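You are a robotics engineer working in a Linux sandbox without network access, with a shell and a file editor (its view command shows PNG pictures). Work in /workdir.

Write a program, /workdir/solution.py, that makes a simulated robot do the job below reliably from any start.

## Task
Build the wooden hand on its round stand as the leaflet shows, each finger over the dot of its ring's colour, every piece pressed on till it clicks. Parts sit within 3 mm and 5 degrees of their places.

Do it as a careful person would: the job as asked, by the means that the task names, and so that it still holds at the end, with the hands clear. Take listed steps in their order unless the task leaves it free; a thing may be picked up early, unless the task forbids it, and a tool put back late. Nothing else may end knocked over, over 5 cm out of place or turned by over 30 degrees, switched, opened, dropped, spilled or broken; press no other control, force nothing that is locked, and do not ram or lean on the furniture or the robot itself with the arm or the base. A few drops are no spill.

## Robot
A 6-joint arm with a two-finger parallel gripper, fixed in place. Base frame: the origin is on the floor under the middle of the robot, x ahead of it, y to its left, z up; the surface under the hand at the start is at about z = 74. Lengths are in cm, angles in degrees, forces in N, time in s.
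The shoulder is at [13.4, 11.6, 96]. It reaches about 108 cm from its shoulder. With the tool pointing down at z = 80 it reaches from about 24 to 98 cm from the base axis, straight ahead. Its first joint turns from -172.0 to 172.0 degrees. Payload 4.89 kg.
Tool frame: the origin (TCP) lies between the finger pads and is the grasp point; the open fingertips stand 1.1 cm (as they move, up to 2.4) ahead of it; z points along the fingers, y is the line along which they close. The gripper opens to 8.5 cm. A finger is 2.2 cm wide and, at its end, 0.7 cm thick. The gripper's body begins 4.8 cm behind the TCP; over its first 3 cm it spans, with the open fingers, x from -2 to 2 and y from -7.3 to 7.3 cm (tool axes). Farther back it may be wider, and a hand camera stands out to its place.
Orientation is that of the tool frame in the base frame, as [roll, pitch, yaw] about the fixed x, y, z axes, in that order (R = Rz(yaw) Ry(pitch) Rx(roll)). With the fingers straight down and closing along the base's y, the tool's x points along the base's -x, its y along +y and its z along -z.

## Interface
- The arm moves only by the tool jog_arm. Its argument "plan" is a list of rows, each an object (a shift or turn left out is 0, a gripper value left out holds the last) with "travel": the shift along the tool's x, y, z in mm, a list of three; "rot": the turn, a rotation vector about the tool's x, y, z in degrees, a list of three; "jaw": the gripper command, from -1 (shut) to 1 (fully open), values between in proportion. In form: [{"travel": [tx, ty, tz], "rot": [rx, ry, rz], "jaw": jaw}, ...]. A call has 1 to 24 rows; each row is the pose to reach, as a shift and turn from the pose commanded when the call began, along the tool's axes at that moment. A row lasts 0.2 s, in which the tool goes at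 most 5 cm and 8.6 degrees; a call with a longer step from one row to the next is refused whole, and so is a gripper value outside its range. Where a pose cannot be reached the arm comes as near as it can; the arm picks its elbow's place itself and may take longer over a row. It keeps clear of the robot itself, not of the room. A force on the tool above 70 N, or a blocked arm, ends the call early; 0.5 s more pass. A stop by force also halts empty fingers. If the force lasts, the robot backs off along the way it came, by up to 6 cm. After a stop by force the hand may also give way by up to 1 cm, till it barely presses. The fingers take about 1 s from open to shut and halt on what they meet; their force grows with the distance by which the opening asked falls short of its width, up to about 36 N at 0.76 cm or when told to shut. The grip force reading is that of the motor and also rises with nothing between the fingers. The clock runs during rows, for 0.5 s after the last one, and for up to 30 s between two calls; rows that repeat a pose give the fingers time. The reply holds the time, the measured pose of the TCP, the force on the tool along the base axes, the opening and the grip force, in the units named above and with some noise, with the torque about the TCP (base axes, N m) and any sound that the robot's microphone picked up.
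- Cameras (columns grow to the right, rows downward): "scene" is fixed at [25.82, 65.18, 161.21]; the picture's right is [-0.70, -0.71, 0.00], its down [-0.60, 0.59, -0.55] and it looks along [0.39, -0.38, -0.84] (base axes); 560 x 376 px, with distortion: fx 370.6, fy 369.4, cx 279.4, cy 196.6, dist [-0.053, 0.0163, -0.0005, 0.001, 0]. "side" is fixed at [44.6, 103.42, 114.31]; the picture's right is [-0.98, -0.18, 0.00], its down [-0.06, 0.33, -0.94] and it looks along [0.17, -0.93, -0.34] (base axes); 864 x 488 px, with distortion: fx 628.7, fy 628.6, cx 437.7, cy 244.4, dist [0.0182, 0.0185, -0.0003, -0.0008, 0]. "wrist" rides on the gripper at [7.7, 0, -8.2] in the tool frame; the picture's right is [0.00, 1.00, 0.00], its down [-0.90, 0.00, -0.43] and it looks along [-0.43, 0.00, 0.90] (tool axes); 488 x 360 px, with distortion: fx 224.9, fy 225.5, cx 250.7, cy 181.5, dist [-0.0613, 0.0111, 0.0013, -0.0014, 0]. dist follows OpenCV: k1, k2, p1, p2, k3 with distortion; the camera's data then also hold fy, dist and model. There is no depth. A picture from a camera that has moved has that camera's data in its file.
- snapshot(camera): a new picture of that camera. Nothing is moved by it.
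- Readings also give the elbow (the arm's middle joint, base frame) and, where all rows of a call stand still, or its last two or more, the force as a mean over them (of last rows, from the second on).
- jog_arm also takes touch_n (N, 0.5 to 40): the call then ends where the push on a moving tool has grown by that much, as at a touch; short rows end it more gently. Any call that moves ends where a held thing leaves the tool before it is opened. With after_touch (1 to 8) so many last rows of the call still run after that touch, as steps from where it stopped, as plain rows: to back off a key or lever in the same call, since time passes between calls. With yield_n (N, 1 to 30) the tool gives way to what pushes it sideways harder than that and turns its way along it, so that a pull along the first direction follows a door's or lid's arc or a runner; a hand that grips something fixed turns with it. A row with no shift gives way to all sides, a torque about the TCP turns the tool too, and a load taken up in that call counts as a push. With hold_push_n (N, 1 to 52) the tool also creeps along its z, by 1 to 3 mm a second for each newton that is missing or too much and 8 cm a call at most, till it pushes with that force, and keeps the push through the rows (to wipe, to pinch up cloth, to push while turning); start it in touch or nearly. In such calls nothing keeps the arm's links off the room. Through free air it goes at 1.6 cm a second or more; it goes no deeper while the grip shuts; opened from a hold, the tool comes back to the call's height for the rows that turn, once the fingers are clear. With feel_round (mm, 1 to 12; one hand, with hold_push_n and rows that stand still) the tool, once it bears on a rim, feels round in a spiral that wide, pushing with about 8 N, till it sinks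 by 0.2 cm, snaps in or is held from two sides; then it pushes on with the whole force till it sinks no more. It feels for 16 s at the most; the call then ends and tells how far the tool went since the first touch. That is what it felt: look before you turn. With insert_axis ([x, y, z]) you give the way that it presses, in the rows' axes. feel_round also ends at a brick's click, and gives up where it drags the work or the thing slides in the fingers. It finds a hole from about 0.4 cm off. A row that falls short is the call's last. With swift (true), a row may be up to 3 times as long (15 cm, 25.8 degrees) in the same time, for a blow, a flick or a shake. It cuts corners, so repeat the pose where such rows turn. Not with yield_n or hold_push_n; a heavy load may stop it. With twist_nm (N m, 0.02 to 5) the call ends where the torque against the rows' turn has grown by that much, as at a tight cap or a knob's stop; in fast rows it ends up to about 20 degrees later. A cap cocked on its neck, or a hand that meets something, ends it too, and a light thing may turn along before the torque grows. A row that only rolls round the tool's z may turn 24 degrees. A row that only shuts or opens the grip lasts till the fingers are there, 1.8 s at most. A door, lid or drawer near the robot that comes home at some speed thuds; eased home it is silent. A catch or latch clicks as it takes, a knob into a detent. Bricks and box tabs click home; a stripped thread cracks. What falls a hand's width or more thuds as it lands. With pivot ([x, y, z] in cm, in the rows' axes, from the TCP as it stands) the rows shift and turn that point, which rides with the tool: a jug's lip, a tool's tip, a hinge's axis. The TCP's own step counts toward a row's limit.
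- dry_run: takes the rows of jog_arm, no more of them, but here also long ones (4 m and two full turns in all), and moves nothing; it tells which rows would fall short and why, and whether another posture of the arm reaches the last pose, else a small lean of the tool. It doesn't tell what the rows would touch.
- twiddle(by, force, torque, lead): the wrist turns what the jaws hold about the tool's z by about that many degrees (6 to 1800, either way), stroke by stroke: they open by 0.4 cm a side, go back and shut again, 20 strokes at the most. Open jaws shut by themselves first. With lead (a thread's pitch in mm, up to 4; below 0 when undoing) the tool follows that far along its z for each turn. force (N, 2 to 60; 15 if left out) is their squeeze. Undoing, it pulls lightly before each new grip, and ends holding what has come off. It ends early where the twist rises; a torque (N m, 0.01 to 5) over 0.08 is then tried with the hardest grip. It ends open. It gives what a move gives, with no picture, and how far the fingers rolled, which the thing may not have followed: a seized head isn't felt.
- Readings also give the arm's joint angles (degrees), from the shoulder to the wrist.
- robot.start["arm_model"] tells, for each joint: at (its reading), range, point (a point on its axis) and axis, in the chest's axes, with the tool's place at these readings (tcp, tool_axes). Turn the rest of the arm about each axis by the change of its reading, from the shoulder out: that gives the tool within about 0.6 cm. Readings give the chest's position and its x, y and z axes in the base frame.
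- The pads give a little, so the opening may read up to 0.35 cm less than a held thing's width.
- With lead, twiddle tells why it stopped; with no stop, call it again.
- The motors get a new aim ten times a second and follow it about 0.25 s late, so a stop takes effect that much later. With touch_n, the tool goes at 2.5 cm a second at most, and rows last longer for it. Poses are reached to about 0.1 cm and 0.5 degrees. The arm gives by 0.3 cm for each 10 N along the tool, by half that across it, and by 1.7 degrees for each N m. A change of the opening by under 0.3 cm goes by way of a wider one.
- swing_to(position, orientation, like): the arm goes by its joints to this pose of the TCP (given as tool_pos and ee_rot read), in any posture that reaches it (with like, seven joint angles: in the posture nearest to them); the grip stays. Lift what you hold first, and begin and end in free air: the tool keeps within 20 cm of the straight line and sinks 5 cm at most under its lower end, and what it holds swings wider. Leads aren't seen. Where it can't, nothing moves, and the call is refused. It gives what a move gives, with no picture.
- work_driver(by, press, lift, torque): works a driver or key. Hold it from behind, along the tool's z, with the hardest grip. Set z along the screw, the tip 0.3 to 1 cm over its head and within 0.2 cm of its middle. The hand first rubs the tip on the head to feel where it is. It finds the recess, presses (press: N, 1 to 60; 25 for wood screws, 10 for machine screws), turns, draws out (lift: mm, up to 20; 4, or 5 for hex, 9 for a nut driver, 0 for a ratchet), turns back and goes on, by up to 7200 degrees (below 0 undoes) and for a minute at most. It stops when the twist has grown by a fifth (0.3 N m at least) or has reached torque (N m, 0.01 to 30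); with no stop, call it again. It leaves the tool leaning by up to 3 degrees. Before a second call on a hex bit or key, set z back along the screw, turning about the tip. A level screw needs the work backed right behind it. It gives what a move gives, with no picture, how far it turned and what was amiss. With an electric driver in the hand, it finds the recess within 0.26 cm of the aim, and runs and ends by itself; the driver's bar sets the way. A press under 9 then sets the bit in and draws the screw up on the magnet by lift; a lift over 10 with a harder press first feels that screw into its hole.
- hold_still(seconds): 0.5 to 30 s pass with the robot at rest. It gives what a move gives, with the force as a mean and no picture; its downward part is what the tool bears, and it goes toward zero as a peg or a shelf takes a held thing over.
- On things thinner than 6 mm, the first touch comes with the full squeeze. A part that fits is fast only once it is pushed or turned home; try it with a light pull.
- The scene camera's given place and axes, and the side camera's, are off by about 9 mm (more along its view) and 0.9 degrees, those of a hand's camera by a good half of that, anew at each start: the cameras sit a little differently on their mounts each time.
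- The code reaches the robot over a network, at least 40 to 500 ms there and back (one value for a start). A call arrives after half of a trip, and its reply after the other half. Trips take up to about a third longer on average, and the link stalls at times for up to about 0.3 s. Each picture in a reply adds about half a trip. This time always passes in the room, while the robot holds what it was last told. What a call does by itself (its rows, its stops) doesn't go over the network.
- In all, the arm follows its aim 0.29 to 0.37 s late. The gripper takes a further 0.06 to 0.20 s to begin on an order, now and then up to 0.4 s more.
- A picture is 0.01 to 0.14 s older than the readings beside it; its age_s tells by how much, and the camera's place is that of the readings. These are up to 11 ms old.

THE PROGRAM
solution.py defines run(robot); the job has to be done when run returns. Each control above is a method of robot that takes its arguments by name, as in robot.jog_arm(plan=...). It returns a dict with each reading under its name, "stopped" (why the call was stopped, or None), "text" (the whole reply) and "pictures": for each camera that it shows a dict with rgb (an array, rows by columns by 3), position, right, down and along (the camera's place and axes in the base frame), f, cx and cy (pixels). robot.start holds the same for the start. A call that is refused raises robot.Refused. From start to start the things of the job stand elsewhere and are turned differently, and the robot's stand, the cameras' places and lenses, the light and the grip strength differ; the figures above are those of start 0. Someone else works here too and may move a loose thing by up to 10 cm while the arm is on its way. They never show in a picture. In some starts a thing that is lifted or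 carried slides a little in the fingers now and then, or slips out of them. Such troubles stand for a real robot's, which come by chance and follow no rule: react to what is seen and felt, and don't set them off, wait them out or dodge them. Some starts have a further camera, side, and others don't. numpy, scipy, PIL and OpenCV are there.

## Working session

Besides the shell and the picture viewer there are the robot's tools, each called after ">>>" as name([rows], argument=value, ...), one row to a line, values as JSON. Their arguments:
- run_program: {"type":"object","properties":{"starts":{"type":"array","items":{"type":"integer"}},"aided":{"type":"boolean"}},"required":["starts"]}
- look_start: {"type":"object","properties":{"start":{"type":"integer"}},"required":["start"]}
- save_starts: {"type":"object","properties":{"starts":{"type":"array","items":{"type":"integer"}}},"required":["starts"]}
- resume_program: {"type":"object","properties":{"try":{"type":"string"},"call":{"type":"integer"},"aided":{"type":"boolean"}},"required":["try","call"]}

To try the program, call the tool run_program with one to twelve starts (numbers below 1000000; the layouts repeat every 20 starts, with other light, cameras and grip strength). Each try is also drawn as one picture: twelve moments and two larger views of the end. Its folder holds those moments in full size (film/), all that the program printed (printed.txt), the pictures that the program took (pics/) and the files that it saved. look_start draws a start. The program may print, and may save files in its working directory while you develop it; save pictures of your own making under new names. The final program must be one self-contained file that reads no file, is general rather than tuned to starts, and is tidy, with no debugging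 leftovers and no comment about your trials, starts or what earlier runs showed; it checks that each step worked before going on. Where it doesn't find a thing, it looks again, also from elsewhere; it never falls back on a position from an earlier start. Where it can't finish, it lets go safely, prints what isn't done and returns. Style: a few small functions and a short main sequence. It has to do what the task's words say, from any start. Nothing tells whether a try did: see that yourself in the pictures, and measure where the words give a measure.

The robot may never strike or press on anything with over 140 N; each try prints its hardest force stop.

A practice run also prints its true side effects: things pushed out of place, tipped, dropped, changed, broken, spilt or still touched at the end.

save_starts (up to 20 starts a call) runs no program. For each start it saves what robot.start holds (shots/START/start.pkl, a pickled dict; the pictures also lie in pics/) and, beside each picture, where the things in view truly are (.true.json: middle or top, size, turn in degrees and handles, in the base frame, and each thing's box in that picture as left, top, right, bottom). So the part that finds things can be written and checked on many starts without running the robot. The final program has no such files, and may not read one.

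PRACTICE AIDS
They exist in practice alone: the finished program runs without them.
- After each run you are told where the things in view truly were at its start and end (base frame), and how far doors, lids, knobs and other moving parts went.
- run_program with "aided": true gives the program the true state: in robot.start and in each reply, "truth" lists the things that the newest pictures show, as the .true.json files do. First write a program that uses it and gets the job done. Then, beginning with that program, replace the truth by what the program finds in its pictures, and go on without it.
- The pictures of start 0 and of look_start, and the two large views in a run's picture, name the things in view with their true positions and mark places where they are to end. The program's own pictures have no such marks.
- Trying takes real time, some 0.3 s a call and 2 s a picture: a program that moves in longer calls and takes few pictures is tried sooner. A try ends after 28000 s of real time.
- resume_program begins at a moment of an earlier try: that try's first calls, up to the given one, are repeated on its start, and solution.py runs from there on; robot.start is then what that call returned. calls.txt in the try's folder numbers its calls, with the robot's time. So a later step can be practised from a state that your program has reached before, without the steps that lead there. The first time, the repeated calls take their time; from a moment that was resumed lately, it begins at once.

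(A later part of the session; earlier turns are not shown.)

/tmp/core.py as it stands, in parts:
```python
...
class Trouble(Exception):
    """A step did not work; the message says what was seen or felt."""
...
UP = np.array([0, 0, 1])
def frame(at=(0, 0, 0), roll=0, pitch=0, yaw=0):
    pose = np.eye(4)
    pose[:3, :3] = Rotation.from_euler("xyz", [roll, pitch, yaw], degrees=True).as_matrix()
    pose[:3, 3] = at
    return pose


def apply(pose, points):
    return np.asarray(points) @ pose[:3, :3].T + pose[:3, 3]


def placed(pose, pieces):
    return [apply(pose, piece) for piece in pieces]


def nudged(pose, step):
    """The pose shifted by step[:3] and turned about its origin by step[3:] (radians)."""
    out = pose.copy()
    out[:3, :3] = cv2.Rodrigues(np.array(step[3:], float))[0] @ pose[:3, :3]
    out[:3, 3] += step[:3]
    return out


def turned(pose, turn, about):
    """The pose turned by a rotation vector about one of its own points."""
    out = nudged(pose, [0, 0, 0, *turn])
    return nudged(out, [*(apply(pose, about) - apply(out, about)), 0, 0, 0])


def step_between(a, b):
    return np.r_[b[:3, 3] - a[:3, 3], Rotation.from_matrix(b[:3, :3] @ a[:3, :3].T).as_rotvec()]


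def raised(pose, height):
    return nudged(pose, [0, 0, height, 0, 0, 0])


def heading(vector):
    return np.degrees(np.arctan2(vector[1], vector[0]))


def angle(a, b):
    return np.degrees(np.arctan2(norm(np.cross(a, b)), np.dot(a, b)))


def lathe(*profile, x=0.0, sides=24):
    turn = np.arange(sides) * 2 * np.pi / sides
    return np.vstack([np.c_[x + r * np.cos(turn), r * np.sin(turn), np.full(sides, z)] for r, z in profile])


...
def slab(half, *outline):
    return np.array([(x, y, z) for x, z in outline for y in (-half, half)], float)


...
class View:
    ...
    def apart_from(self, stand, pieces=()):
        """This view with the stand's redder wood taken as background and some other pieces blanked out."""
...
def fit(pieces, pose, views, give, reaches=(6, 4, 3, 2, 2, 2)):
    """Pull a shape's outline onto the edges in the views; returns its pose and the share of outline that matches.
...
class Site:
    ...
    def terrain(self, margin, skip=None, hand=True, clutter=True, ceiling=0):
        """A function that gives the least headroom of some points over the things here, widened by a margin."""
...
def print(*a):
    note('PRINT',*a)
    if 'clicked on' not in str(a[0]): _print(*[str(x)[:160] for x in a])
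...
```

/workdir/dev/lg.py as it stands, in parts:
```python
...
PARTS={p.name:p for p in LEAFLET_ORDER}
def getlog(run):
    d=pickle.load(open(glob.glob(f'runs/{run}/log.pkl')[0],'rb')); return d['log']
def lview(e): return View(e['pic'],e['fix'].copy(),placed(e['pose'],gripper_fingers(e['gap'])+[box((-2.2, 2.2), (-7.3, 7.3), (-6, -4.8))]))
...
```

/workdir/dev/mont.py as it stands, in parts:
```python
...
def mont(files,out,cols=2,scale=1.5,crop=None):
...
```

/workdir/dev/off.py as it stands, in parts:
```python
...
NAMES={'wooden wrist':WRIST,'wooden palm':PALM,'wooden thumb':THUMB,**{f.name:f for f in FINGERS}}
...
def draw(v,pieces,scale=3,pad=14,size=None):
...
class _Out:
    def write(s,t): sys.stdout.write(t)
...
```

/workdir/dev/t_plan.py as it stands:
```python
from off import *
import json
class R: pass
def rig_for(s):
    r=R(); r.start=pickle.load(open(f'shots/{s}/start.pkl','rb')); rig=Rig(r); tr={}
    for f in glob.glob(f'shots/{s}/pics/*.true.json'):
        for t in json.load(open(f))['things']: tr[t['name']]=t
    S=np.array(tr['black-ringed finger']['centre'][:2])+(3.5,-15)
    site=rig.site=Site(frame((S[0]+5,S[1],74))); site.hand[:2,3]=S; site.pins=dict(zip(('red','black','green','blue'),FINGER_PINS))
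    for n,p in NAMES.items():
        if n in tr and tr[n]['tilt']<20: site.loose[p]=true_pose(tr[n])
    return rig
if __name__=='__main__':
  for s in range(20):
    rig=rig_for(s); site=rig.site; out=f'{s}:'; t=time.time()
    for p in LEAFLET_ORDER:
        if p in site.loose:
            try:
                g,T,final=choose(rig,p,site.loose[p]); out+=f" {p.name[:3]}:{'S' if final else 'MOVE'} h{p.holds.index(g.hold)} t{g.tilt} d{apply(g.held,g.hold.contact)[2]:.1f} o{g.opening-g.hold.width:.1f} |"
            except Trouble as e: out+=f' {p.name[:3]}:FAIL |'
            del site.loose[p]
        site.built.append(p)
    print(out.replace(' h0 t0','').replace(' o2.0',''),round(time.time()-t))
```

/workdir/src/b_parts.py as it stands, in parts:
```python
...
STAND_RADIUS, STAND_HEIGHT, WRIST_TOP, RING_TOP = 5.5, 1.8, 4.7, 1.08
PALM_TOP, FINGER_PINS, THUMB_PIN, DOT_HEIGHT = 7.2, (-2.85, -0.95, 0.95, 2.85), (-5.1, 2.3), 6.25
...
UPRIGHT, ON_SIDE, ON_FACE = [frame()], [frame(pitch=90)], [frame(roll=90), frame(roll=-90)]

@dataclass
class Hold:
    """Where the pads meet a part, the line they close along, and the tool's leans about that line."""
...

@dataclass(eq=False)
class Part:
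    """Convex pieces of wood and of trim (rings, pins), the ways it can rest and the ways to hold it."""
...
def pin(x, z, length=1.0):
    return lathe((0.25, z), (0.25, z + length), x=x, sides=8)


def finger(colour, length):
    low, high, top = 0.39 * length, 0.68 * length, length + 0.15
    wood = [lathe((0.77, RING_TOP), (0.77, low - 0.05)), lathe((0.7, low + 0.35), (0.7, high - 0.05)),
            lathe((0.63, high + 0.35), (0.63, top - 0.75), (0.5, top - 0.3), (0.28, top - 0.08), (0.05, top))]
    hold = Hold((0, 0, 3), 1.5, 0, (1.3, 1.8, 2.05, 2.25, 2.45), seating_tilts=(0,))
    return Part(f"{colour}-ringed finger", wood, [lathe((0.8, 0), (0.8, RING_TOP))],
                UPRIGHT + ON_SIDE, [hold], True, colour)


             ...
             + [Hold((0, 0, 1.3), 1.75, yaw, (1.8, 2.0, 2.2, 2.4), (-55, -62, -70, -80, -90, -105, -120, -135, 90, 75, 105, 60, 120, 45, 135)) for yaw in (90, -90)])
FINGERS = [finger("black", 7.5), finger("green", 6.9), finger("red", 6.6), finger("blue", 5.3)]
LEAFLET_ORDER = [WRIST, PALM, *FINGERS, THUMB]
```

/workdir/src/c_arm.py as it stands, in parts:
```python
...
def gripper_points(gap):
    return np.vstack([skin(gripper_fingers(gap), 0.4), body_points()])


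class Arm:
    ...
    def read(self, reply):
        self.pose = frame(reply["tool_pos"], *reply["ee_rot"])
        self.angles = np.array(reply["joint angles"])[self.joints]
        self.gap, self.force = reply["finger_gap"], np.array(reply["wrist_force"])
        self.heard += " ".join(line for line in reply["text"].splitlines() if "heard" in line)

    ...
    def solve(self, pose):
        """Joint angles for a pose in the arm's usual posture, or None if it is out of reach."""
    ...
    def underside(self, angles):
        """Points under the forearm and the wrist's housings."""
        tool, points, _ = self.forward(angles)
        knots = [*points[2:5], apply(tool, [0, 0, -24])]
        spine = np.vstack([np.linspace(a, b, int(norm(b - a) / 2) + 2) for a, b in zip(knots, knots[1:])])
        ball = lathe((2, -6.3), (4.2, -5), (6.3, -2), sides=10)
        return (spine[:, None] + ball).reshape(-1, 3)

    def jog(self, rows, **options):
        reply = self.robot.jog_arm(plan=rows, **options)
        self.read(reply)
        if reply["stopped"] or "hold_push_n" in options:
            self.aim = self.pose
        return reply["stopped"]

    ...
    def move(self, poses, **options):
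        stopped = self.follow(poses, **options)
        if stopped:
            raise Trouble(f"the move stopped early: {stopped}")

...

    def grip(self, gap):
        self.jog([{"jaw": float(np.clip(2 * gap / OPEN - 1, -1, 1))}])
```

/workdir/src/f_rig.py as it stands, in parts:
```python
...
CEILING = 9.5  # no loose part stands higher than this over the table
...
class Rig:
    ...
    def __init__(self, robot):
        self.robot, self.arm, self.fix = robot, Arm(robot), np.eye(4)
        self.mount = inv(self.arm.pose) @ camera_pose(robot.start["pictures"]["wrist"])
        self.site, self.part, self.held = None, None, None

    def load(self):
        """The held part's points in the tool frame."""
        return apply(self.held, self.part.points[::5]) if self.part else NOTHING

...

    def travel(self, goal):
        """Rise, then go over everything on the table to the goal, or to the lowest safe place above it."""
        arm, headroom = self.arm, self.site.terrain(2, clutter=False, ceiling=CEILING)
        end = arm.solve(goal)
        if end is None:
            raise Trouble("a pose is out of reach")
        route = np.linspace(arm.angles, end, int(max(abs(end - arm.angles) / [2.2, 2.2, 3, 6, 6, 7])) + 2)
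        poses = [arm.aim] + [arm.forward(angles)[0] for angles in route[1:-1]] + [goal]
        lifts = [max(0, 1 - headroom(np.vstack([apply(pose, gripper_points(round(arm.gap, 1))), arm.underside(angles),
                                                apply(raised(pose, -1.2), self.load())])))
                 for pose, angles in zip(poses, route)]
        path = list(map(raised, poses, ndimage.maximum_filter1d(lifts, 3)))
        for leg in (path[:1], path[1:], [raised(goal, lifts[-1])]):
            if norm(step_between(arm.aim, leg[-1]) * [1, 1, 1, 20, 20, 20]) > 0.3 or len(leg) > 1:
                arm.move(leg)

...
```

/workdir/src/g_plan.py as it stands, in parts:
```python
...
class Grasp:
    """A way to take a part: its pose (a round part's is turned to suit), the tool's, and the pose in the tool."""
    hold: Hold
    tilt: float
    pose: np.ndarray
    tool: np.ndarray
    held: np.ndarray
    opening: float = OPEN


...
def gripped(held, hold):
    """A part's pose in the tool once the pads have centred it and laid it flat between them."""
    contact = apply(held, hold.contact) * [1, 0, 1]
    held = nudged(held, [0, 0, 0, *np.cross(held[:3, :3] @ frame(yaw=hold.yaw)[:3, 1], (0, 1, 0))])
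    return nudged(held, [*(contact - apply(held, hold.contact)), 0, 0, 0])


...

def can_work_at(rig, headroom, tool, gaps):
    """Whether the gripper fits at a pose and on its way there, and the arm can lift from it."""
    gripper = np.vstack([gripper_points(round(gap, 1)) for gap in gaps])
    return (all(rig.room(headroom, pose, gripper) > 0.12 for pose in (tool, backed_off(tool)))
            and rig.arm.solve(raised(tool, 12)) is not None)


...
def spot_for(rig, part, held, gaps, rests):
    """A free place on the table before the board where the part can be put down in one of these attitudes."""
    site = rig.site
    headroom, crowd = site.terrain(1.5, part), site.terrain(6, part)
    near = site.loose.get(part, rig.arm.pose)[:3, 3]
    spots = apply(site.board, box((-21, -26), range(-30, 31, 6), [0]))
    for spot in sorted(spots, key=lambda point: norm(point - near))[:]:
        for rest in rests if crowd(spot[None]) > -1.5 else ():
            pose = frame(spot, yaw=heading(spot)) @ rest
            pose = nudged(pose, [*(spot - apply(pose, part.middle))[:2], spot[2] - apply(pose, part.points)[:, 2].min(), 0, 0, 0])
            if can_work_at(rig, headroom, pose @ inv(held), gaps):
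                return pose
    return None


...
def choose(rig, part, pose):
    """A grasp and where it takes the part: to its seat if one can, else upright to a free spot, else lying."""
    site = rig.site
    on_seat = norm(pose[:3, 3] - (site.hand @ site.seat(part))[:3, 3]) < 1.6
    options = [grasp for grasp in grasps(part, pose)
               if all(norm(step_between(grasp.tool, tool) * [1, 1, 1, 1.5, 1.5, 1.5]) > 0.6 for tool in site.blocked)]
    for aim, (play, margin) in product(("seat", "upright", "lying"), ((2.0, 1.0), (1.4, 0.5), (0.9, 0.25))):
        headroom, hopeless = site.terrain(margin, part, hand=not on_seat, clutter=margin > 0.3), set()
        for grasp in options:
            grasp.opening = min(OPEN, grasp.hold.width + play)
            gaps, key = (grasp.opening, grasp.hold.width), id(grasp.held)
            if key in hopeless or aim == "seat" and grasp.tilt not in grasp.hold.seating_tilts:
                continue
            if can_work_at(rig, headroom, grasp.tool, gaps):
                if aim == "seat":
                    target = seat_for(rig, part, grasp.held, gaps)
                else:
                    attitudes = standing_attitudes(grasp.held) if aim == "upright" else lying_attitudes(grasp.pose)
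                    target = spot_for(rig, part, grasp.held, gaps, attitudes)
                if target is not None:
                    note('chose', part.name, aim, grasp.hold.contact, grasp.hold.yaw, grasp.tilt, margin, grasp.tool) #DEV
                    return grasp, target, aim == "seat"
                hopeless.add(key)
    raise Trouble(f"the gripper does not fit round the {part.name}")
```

```bash
cd /workdir; python3 - <<'EOF'
def sub(f,a,b):
    s=open(f).read(); assert s.count(a)==1,(f,a,s.count(a)); open(f,'w').write(s.replace(a,b))
s=open('src/b_parts.py').read()
i=s.index('@dataclass\nclass Hold'); j=s.index('@dataclass(eq=False)')
s=s[:i]+'''LEANS = (0, 15, -15, 30, -30, -45, -60, -70, -80, -90, -105, -120, -135, 90, 75, 105, 60, 120, 45, 135)
DEPTHS = (1.3, 1.8, 2.05, 2.25, 2.45)


@dataclass
class Hold:
    """A way to hold a part. The pads meet it at the origin of `grip` and close along its y."""
    grip: np.ndarray
    width: float
    depths: tuple  # how far ahead of the TCP the pads may meet it
    leans: tuple = LEANS  # of the tool about the closing line, from straight down the grip's z
    seating_leans: tuple = ()  # those with which the part may be pressed on


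'''+s[j:]
i=s.index('    hold = Hold((0, 0, 3)'); j=s.index('FINGERS = [')
s=s[:i]+'''    holds = [Hold(frame((0, 0, 3)), 1.5, DEPTHS, seating_leans=(0,)),
             Hold(frame((0, 0, 1.2)), 1.55, DEPTHS[1:]), Hold(frame((0, 0, length - 1.1)), 1.3, DEPTHS[1:]),
             Hold(frame((0, 0, top / 2), roll=90), top, (0.8, 1.1), (0,))]
    return Part(f"{colour}-ringed finger", wood, [lathe((0.8, 0), (0.8, RING_TOP))],
                UPRIGHT + ON_SIDE, holds, True, colour)


STAND = Part("stand", [lathe((5.5, -0.4), (5.45, -0.3), sides=64)], [lathe((5.5, -1.8), (5.5, 0)), pin(0, 0, 1.2)])
WRIST = Part("wrist", [lathe((2.29, 0.1), (2.14, 2.05), (1.89, 3.45), sides=32), lathe((1.68, 3.6), (1.35, 4.7))],
             [pin(0, WRIST_TOP, 1.2)], UPRIGHT + [frame(pitch=97)],
             [Hold(frame((0, 0, 1.8)), 4.4, (1.0, 1.7), seating_leans=(0, 15, -15)),
              Hold(frame((0, 0, 4.1)), 2.95, (2.0,), (0,), (0,)),
              Hold(frame((0, 0, 2.95), roll=90), 5.9, (0.9,), (0,))], True)
PALM = Part("palm", [slab(1.17, (-1.83, 0.14), (1.83, 0.14), (3.69, 3.07), (3.69, 7.2), (-3.69, 7.2), (-3.69, 2.3)),
                     slab(1.17, (-1.83, 0.14), (1.83, 0.14), (-3.69, 2.34), (-5.94, 2.34), (-5.94, 1.7))],
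            [pin(x, PALM_TOP) for x in FINGER_PINS] + [pin(*THUMB_PIN)], UPRIGHT + ON_FACE + ON_SIDE,
            [Hold(frame((x, 0, 4.6), yaw=yaw), 2.4, (0.8, 1.9), seating_leans=() if x else (0, 15, -15))
             for x in (0, -2, 2) for yaw in (0, 180)]
            + [Hold(frame((0, 0, 5.2), yaw=yaw), 7.4, (0.7, 1.0, 1.3)) for yaw in (90, -90)])
THUMB_TIP = lathe((0.82, 0.3), (0.81, 1.89), (0.72, 2.49), (0.46, 2.93), (0.05, 3.09))
THUMB = Part("thumb", [lathe((0.86, 0.08), (0.9, 2.12)), apply(frame((0, 0, 2.5), pitch=-27.5), THUMB_TIP)],
             [], UPRIGHT + ON_FACE,
             [Hold(frame((-0.5, 0, 2.3)), 1.75, (1.3,), (20, 10, 30, 0, -15, -30, -60), (20, 10, 30)),
              Hold(frame((-0.5, 0, 2.3), yaw=180), 1.75, (1.3,), (-35, -15, 0, 15, 30, -60), (-35,))]
             + [Hold(frame((0, 0, 1.3), yaw=yaw), 1.75, DEPTHS[1:], (-55, -62, *LEANS[7:])) for yaw in (90, -90)]
             + [Hold(frame((-0.7, 0, 3.85), pitch=-27.5) @ frame(yaw=yaw), 1.65, DEPTHS[1:]) for yaw in (90, -90)])
'''+s[j:]
open('src/b_parts.py','w').write(s)

sub('src/c_arm.py','''        reply = self.robot.jog_arm(plan=rows, **options)
''','''        try:
            reply = self.robot.jog_arm(plan=rows, **options)
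        except self.robot.Refused as refusal:
            raise Trouble(f"a move was refused: {refusal}") from refusal
''')
sub('src/c_arm.py','''    def grip(self, gap):''','''    def clicked(self):
        """Whether the last thing heard from a pin was a click, not a pop."""
        return self.heard.rfind("snap") > self.heard.rfind("pop")

    def grip(self, gap):''')

sub('src/f_rig.py','''    def travel(self, goal):
        """Rise, then go over everything on the table to the goal, or to the lowest safe place above it."""
        arm, headroom = self.arm, self.site.terrain(2, clutter=False, ceiling=CEILING)
        end = arm.solve(goal)
''','''    def lift_for(self, pose, angles):
        """How far the tool has to rise from a pose to be over everything on the table."""
        points = [apply(pose, gripper_points(round(self.arm.gap, 1))), apply(raised(pose, -1.2), self.load())]
        headroom = self.site.terrain(2, clutter=False, ceiling=CEILING)
        return max(0, 1 - headroom(np.vstack([*points, self.arm.underside(angles)])))

    def rise(self):
        lift = self.lift_for(self.arm.aim, self.arm.angles)
        if lift > 0.3:
            self.arm.move([raised(self.arm.aim, lift)])

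    def travel(self, goal):
        """Rise, then go over everything on the table to the goal, or to the lowest safe place above it."""
        arm, end = self.arm, self.arm.solve(goal)
''')
sub('src/f_rig.py','''        lifts = [max(0, 1 - headroom(np.vstack([apply(pose, gripper_points(round(arm.gap, 1))), arm.underside(angles),
                                                apply(raised(pose, -1.2), self.load())])))
                 for pose, angles in zip(poses, route)]
''','''        lifts = list(map(self.lift_for, poses, route))
''')
sub('src/f_rig.py','''        self.site, self.part, self.held = None, None, None''','''        self.site = self.part = self.held = self.taken_from = None''')

s=open('src/g_plan.py').read()
s=s.replace('    tilt: float\n','    lean: float\n').replace('grasp.tilt not in grasp.hold.seating_tilts','grasp.lean not in grasp.hold.seating_leans').replace("grasp.hold.contact, grasp.hold.yaw, grasp.tilt","part.holds.index(grasp.hold), grasp.lean").replace('near))[:]:','near)):')
i=s.index('    contact = apply(held, hold.contact)'); j=s.index('def can_work_at')
s=s[:i]+'''    grip = held @ hold.grip
    return nudged(turned(held, np.cross(grip[:3, 1], (0, 1, 0)), hold.grip[:3, 3]), [0, -grip[1, 3], 0, 0, 0, 0])


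def grasps(part, pose):
    """Every grasp that comes from above with the pads about level; the deepest and straightest come first."""
    level = heading(pose[2, :2])
    poses = [pose @ frame(yaw=level + spin) for spin in range(0, 360, 15)] if part.round else [pose]
    ranked = []
    for (k, hold), roll in product(enumerate(part.holds), (0, 10, -10)):
        for (i, lean), (j, depth) in product(enumerate(hold.leans), enumerate(hold.depths)):
            offset = hold.grip @ frame(roll=roll, pitch=180 - lean) @ frame((0, 0, -depth))
            held = gripped(inv(offset), hold)
            for spun in poses:
                tool = spun @ offset
                if tool[2, 2] < -0.4 and abs(tool[2, 1]) < 0.35:
                    twist = abs((heading(tool[:3, 1]) - heading(tool[:3, 3]) + 90) % 360 - 180)
                    cost = i + j + k * (3 if part.round else 1) + abs(roll) + 10 * abs(tool[2, 1]) + twist / 100
                    ranked.append((cost, Grasp(hold, lean, spun, tool, held)))
    return [grasp for _, grasp in sorted(ranked, key=lambda entry: entry[0])]


'''+s[j:]
open('src/g_plan.py','w').write(s)
sub('src/b_parts.py','@dataclass\nclass Hold','@dataclass(eq=False)\nclass Hold')
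EOF
sed -i 's/ t{g.tilt} d{apply(g.held,g.hold.contact)\[2\]:.1f}/ t{g.lean} d{(g.held@g.hold.grip)[2,3]:.1f}/' dev/t_plan.py
cat > dev/t_held3.py <<'EOF'
from lg import *
TN={p.name:n for n,p in NAMES.items()}
def ctr(p,T):
    P=p.points; return apply(T,(P.min(0)+P.max(0))/2)
R=[]
for run in sorted(glob.glob(f'runs/{sys.argv[1]}')):
    L=getlog(run[5:]); out=run[5:]+':'
    for k,e in enumerate(L):
        if e['part'] and TN[e['part']] in e['truth'] and e['truth'][TN[e['part']]]!=L[k-1]['truth'].get(TN[e['part']]):
            p=PARTS[e['part']]; t=e['truth'][TN[p.name]]; k0=k
            while L[k0-1]['part']: k0-=1
            held=L[k0]['held']; T0=e['pose']@held
            if T0[2,2]<.9: continue
            view=lview(e).apart_from(e['hand']); pads=e['pose']@frame((0,0,1.2)); view.given=inv(pads)@view.given; pieces=placed(inv(pads)@T0,p.wood)
            fits=[fit(pieces,frame(-s*pads[2,:3]),[view],[.15,.05,.3,.5,5,.5],(6,4,3,2,2,2)) for s in np.arange(0,2.5,.4)]
            M,m=max(fits,key=lambda f:f[1]-.1*norm(f[0][:3,3])); still=fit(pieces,np.eye(4),[view],[.03,.05,.03,.5,.5,.5],(2,2,2))[1]
            T=pads@M@inv(pads)@T0; d0=np.array(t['centre'])-ctr(p,T0); d=np.array(t['centre'])-ctr(p,T)
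            e0=angle(T0[:3,2],UP)-t['tilt']; e1=angle(T[:3,2],UP)-t['tilt']
            if m>still+.08 or norm(d0)>.28 or abs(e0)>2.5: print(run[5:],k+1,p.name[:5],'still %.2f best %.2f'%(still,m),'moved %.2f/%.1f'%(norm(M[:3,3]),np.degrees(step_between(np.eye(4),M)[4])),'err before',d0.round(1),round(e0),'after',d.round(1),round(e1))
            R.append((still,m))
print(len(R),np.percentile(R,[0,5,50],axis=0).round(2).tolist())
EOF
python3 dev/t_held3.py '01[2356]_*'
```

```text
012_start2 30 palm still 0.70 best 0.86 moved 0.14/-0.1 err before [-0.   0.1 -0. ] 0 after [-0.1 -0.  -0.1] 0
012_start2 39 black still 0.55 best 0.63 moved 0.09/0.2 err before [ 0.  0. -0.] 0 after [0.  0.  0.1] 0
012_start2 48 green still 0.57 best 0.73 moved 0.09/-0.2 err before [ 0.   0.1 -0. ] 1 after [0. 0. 0.] 1
012_start2 56 red-r still 0.57 best 0.69 moved 0.06/-0.6 err before [-0.  -0.  -0.1] 0 after [-0. -0. -0.] 0
012_start2 57 red-r still 0.45 best 0.65 moved 0.10/0.2 err before [-0.   0.1 -0.1] 0 after [-0.   0.1  0. ] 0
012_start2 66 blue- still 0.72 best 0.83 moved 0.08/0.6 err before [-0.   0.  -0.1] 0 after [-0. -0. -0.] 1
012_start3 30 palm still 0.74 best 0.82 moved 0.13/-0.3 err before [-0.  -0.  -0.1] 1 after [-0.   0.  -0.2] 1
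013_start0 30 palm still 0.83 best 0.95 moved 0.13/-0.4 err before [ 0. -0.  0.] -1 after [ 0.1  0.  -0.1] 0
013_start0 75 thumb still 0.57 best 0.70 moved 0.06/1.2 err before [-0.   0.1 -0. ] -1 after [ 0.   0.  -0.1] 0
013_start1 29 palm still 0.41 best 0.80 moved 0.37/-3.9 err before [-0.  -0.1  0. ] 0 after [-0.  -0.1  0.2] 4
013_start1 30 palm still 0.43 best 0.54 moved 0.36/-4.0 err before [ 0.   0.  -0.1] 0 after [ 0.  -0.1  0.1] 4
013_start1 66 blue- still 0.60 best 0.88 moved 0.10/0.4 err before [ 0.1  0.1 -0.1] -1 after [0.1 0.  0. ] -1
013_start1 74 thumb still 0.66 best 0.78 moved 0.07/0.6 err before [ 0.  -0.  -0.1] 2 after [ 0. -0. -0.] 2
013_start1 75 thumb still 0.46 best 0.69 moved 0.09/0.3 err before [-0.1 -0.1 -0.1] -1 after [-0.  -0.1  0. ] -1
013_start10 38 black still 0.60 best 0.69 moved 0.08/-0.5 err before [ 0.1 -0.  -0.1] 0 after [ 0.1 -0.   0. ] 0
013_start10 56 red-r still 0.46 best 0.59 moved 0.07/-0.9 err before [ 0.1 -0.  -0.1] 0 after [ 0.1 -0.  -0.1] 1
013_start10 66 blue- still 0.50 best 0.60 moved 0.08/-0.6 err before [-0.1 -0.1 -0.1] -1 after [-0.  -0.1 -0.2] 0
013_start13 30 palm still 0.57 best 0.87 moved 0.53/-2.3 err before [ 0.  -0.  -0.8] -2 after [ 0.  -0.1 -0.2] 0
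013_start13 38 black still 0.54 best 0.64 moved 0.26/-0.9 err before [ 0.   0.  -0.2] -1 after [-0.  -0.   0.1] 0
013_start13 47 green still 0.70 best 0.81 moved 0.08/-0.6 err before [ 0.1  0.  -0.1] 0 after [ 0.1 -0.   0. ] 1
013_start13 56 red-r still 0.44 best 0.54 moved 0.21/-0.3 err before [ 0.   0.1 -0.1] -2 after [-0.   0.   0.1] -2
013_start13 69 red-r still 0.49 best 0.59 moved 0.09/-0.4 err before [-0.  -0.1 -0.1] -1 after [ 0.1 -0.  -0.1] -1
013_start14 21 wrist still 0.76 best 0.85 moved 0.28/2.4 err before [ 0.   0.  -0.1] 0 after [-0.1  0.   0.2] 2
013_start14 30 palm still 0.72 best 0.84 moved 0.20/-0.6 err before [-0.  -0.1 -0. ] -1 after [ 0.  -0.  -0.2] 0
013_start14 38 black still 0.46 best 0.54 moved 0.10/-1.3 err before [ 0.1  0.  -0.1] -1 after [ 0.1 -0.   0. ] 0
013_start14 48 green still 0.35 best 0.65 moved 0.13/-1.9 err before [ 0.  -0.  -0.2] 0 after [ 0.  -0.1 -0.1] 2
013_start14 57 red-r still 0.40 best 0.53 moved 0.10/-0.7 err before [ 0.  -0.1 -0. ] 0 after [ 0.1 -0.  -0.1] 0
013_start14 66 blue- still 0.51 best 0.66 moved 0.14/-0.8 err before [-0.   0.  -0.1] 0 after [-0.1 -0.   0. ] 1
013_start14 80 thumb still 0.59 best 0.68 moved 0.07/-0.5 err before [ 0.   0.  -0.1] -2 after [ 0.1  0.  -0. ] -1
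013_start14 81 thumb still 0.49 best 0.58 moved 0.03/-1.7 err before [-0.  -0.1 -0. ] -2 after [ 0.  -0.1 -0. ] 0
013_start15 67 black still 0.49 best 0.59 moved 0.12/-0.3 err before [ 0.1  0.  -0.1] -1 after [ 0.1  0.  -0. ] -1
013_start15 77 green still 0.48 best 0.72 moved 0.10/-1.5 err before [-0.1 -0.1  0. ] 1 after [-0.  -0.1 -0.1] 1
013_start15 86 red-r still 0.69 best 0.80 moved 0.06/-1.6 err before [ 0.1 -0.1 -0.1] -1 after [ 0.  -0.  -0.1] 1
013_start15 94 blue- still 0.62 best 0.81 moved 0.18/0.5 err before [ 0.   0.  -0.1] 0 after [-0.  -0.   0.1] 0
013_start15 95 blue- still 0.63 best 0.92 moved 0.09/-1.3 err before [-0.1 -0.  -0.3] 0 after [-0.  -0.  -0.2] 1
013_start19 30 palm still 0.71 best 0.90 moved 0.15/-0.4 err before [ 0.  -0.1 -0.1] 0 after [ 0.   0.  -0.2] 0
013_start19 31 palm still 0.23 best 0.82 moved 0.37/3.7 err before [ 0.  -0.1  0.4] -4 after [ 0.   0.  -0.2] 0
013_start19 32 palm still 0.65 best 0.71 moved 0.18/2.7 err before [0.1 0.1 0.3] 2 after [-0.   0.1  0.3] 0
013_start19 44 palm still 0.59 best 0.73 moved 0.37/-3.5 err before [-0. -0. -0.] 0 after [-0.2  0.   0.4] 4
013_start19 45 palm still 0.52 best 0.84 moved 0.68/-3.7 err before [-0.   0.  -0.9] -4 after [ 0.   0.  -0.1] 0
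013_start19 53 black still 0.44 best 0.64 moved 0.28/1.4 err before [ 0.1  0.  -0.1] -1 after [-0.1 -0.   0.1] 1
013_start19 54 black still 0.30 best 0.49 moved 0.04/-2.4 err before [-0.1 -0.1 -0. ] 1 after [-0.  -0.1 -0. ] 3
013_start19 72 red-r still 0.35 best 0.74 moved 0.21/-1.5 err before [ 0.  -0.  -0.5] 1 after [ 0.  -0.1 -0.3] 1
013_start19 98 blue- still 0.32 best 0.90 moved 0.20/-0.8 err before [-0.  -0.1 -0.2] -1 after [-0.   0.  -0.2] -1
013_start19 104 blue- still 0.77 best 0.86 moved 0.05/-0.6 err before [-0.  -0.  -0.1] 0 after [ 0.  -0.  -0.2] 0
013_start27 47 green still 0.62 best 0.73 moved 0.08/-0.7 err before [-0.1 -0.  -0.1] -1 after [-0.  -0.1 -0.1] 0
013_start27 48 green still 0.35 best 0.68 moved 0.15/-0.0 err before [ 0.   0.  -0.1] 1 after [-0.  0.  0.] 0
013_start33 21 wrist still 0.63 best 0.90 moved 0.17/0.1 err before [ 0.1  0.1 -0.4] 0 after [ 0.1  0.1 -0.2] 0
013_start33 29 palm still 0.82 best 0.95 moved 0.16/0.2 err before [ 0.  0. -0.] -1 after [ 0.  -0.  -0.2] -1
013_start33 30 palm still 0.59 best 0.71 moved 0.19/0.2 err before [-0.   0.  -0.1] -1 after [-0.   0.  -0.3] -1
013_start33 38 black still 0.53 best 0.63 moved 0.25/-1.9 err before [ 0.   0.  -0.1] -1 after [-0.   0.   0.1] 1
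013_start33 39 black still 0.48 best 0.64 moved 0.08/-0.2 err before [ 0.  -0.  -0.1] 0 after [ 0.  -0.  -0.2] 0
013_start33 57 red-r still 0.59 best 0.80 moved 0.08/-0.6 err before [-0.   0.  -0.3] 0 after [ 0.  -0.  -0.2] 0
013_start37 44 wrist still 0.56 best 0.89 moved 0.15/-2.0 err before [ 0.1 -0.1 -0. ] 1 after [ 0.   0.  -0.1] 1
013_start37 67 black still 0.59 best 0.75 moved 0.10/-0.6 err before [ 0.   0.  -0.1] -1 after [ 0. -0. -0.] 0
013_start37 76 green still 0.57 best 0.67 moved 0.05/-0.3 err before [ 0.   0.  -0.1] -1 after [ 0.  0. -0.] -1
013_start37 121 thumb still 0.53 best 0.64 moved 0.07/1.8 err before [ 0.  -0.1 -0.1] -1 after [ 0.  -0.1 -0.1] 0
013_start37 140 thumb still 0.17 best 0.73 moved 0.27/-2.4 err before [ 0.  -0.2 -0. ] -1 after [0.1 0.1 0.1] 0
013_start4 29 palm still 0.76 best 0.95 moved 0.13/0.8 err before [-0.  -0.  -0.1] 0 after [-0.  -0.2 -0.1] 1
013_start4 39 black still 0.35 best 0.63 moved 0.15/0.3 err before [-0.1  0.1 -0.1] 0 after [-0.   0.1  0. ] 0
013_start4 48 green still 0.49 best 0.70 moved 0.13/0.1 err before [ 0.   0.  -0.1] 1 after [-0.  0. -0.] 1
013_start4 56 red-r still 0.38 best 0.56 moved 0.12/-1.0 err before [ 0.  -0.  -0.1] -2 after [ 0.  -0.1 -0. ] -1
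013_start4 57 red-r still 0.40 best 0.62 moved 0.12/-0.2 err before [ 0.1  0.  -0.2] 0 after [-0.   0.  -0.1] 0
013_start4 66 blue- still 0.52 best 0.84 moved 0.10/0.7 err before [ 0.   0.1 -0.1] 1 after [ 0.  0. -0.] 1
013_start4 75 thumb still 0.40 best 0.72 moved 0.12/-1.4 err before [ 0.1 -0.1  0.1] -1 after [-0.1 -0.   0.1] 0
013_start4 81 thumb still 0.36 best 0.56 moved 0.10/2.1 err before [ 0.   0.1 -0.2] 0 after [ 0.   0.1 -0.1] 1
013_start5 29 palm still 0.69 best 0.84 moved 0.18/0.8 err before [ 0.  -0.1 -0. ] 0 after [ 0.1  0.  -0.1] 1
015_start2 30 palm still 0.72 best 0.84 moved 0.13/-0.3 err before [-0.   0.1 -0.1] 0 after [-0.1  0.  -0.1] 1
016_start13 48 thumb still 0.08 best 0.23 moved 0.41/-3.9 err before [-0.3 -0.2  0.2] -23 after [-0.2 -0.4  0.5] -19
016_start13 49 thumb still 0.07 best 0.25 moved 0.41/-3.5 err before [-0.3 -0.2  0.2] -22 after [-0.2 -0.4  0.5] -19
016_start15 24 thumb still 0.61 best 0.72 moved 0.08/0.2 err before [ 0.1  0.  -0.2] 0 after [ 0.1  0.1 -0.1] 0
016_start15 25 thumb still 0.62 best 0.74 moved 0.07/0.2 err before [ 0.   0.  -0.2] 0 after [ 0.   0.  -0.1] 0
016_start15 58 thumb still 0.21 best 0.54 moved 0.17/-3.0 err before [0.  0.1 0.1] -1 after [ 0.1 -0.1  0.2] 2
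016_start15 59 thumb still 0.19 best 0.51 moved 0.18/-2.9 err before [0.  0.1 0.1] -1 after [ 0.1 -0.1  0.1] 2
016_start15 64 thumb still 0.39 best 0.60 moved 0.12/0.9 err before [ 0.2  0.1 -0.1] -1 after [ 0.1  0.1 -0.2] 0
016_start15 66 thumb still 0.62 best 0.79 moved 0.06/1.3 err before [ 0.   0.2 -0.1] 0 after [ 0.   0.1 -0.2] 0
016_start15 67 thumb still 0.57 best 0.77 moved 0.10/1.0 err before [-0.   0.2 -0.1] 0 after [-0.   0.1 -0.2] 0
016_start15 68 thumb still 0.48 best 0.67 moved 0.11/0.9 err before [ 0.1  0.1 -0.1] 0 after [ 0.   0.1 -0.2] -1
016_start15 69 thumb still 0.45 best 0.65 moved 0.08/1.0 err before [ 0.1  0.2 -0.1] 0 after [ 0.   0.1 -0.2] 0
016_start15 79 thumb still 0.61 best 0.71 moved 0.03/0.6 err before [ 0.   0.1 -0.1] -1 after [ 0.1  0.1 -0.1] 0
016_start19 20 thumb still 0.72 best 0.80 moved 0.06/1.2 err before [-0.   0.  -0.1] -2 after [-0.   0.  -0.2] -1
016_start19 23 thumb still 0.67 best 0.79 moved 0.09/-0.2 err before [ 0.   0.  -0.1] -1 after [ 0.  -0.  -0.2] -1
016_start19 32 thumb still 0.70 best 0.80 moved 0.07/-0.8 err before [-0.   0.  -0.1] -1 after [-0.   0.  -0.2] 0
016_start19 43 thumb still 0.55 best 0.73 moved 0.09/-0.3 err before [ 0.  -0.  -0.1] -1 after [ 0.  -0.  -0.2] 0
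016_start37 20 thumb still 0.19 best 0.55 moved 0.25/2.8 err before [ 0.1  0.2 -0.5] -5 after [ 0.2  0.2 -0.3] -2
016_start37 22 thumb still 0.22 best 0.68 moved 0.18/2.7 err before [ 0.  -0.2 -0.5] -5 after [ 0.  -0.2 -0.3] -2
016_start37 23 thumb still 0.40 best 0.79 moved 0.16/2.6 err before [ 0.  -0.2 -0.5] -5 after [ 0.  -0.3 -0.3] -2
016_start37 24 thumb still 0.31 best 0.70 moved 0.22/3.0 err before [ 0.1  0.1 -0.5] -5 after [ 0.1  0.2 -0.3] -2
016_start37 25 thumb still 0.31 best 0.72 moved 0.24/2.9 err before [ 0.1  0.2 -0.6] -5 after [ 0.2  0.2 -0.3] -2
016_start37 30 thumb still 0.59 best 0.70 moved 0.08/0.6 err before [ 0.   0.1 -0.1] 0 after [ 0.   0.1 -0.2] 1
016_start37 31 thumb still 0.60 best 0.68 moved 0.08/0.6 err before [ 0.   0.1 -0.1] 0 after [ 0.   0.1 -0.2] 1
016_start37 43 thumb still 0.35 best 0.54 moved 0.06/3.8 err before [-0.1  0.1 -0. ] 2 after [-0.1  0.1 -0. ] 3
016_start37 45 thumb still 0.44 best 0.67 moved 0.04/3.1 err before [-0.   0.2 -0.1] -2 after [-0.   0.2 -0.1] 1
016_start37 46 thumb still 0.32 best 0.61 moved 0.10/3.2 err before [-0.   0.2 -0. ] -2 after [ 0.   0.2 -0.1] 1
016_start37 47 thumb still 0.43 best 0.69 moved 0.09/3.4 err before [-0.1 -0.2 -0.1] -2 after [-0.1 -0.1 -0. ] 1
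016_start37 48 thumb still 0.42 best 0.72 moved 0.08/3.2 err before [-0.2 -0.1 -0. ] -2 after [-0.1 -0.1 -0. ] 1
016_start37 55 thumb still 0.55 best 0.72 moved 0.11/0.6 err before [ 0.  -0.  -0.1] -1 after [ 0.  -0.  -0.2] -1
016_start37 56 thumb still 0.64 best 0.78 moved 0.12/0.5 err before [-0.  -0.  -0.1] -1 after [ 0.  -0.  -0.2] -1
016_start37 57 thumb still 0.67 best 0.78 moved 0.08/0.8 err before [-0.  -0.1 -0. ] -1 after [ 0.  -0.  -0.1] 0
016_start37 58 thumb still 0.65 best 0.74 moved 0.08/0.9 err before [ 0. -0.  0.] -1 after [ 0.   0.  -0.1] 0
016_start37 65 thumb still 0.60 best 0.73 moved 0.08/-0.0 err before [-0.  -0.  -0.1] -1 after [ 0.  -0.  -0.2] -1
016_start37 66 thumb still 0.68 best 0.85 moved 0.10/0.1 err before [-0.   0.  -0.1] -1 after [ 0.  -0.  -0.2] -1
016_start37 107 thumb still 0.32 best 0.82 moved 0.19/-2.4 err before [ 0.  -0.1  0.1] -1 after [0.  0.1 0. ] 1
016_start37 112 thumb still 0.73 best 0.86 moved 0.06/0.8 err before [ 0.  -0.  -0.1] -1 after [ 0.  -0.  -0.2] 0
016_start37 113 thumb still 0.40 best 0.54 moved 0.08/1.7 err before [-0.  -0.  -0.1] -1 after [-0.  -0.1 -0.2] 0
308 [[0.07, 0.23], [0.32, 0.54], [0.66, 0.73]]
```

```bash
cd /workdir; cat > /tmp/d.py <<'EOF'
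import sys; sys.path.insert(0,'/workdir/dev')
from lg import *
ims=[]
for run,k in (('013_start1',29),('013_start1',30),('013_start19',44),('013_start19',45),('013_start13',30)):
    L=getlog(run); e=L[k-1]; k0=k-1
    while L[k0-1]['part']: k0-=1
    T0=e['pose']@L[k0]['held']; v=lview(e); ims.append(draw(v,placed(T0,PALM.wood),size=560,pad=20))
mont(ims,'v/a.png',5,1)
EOF
python3 /tmp/d.py
```

```text
(no output)
```

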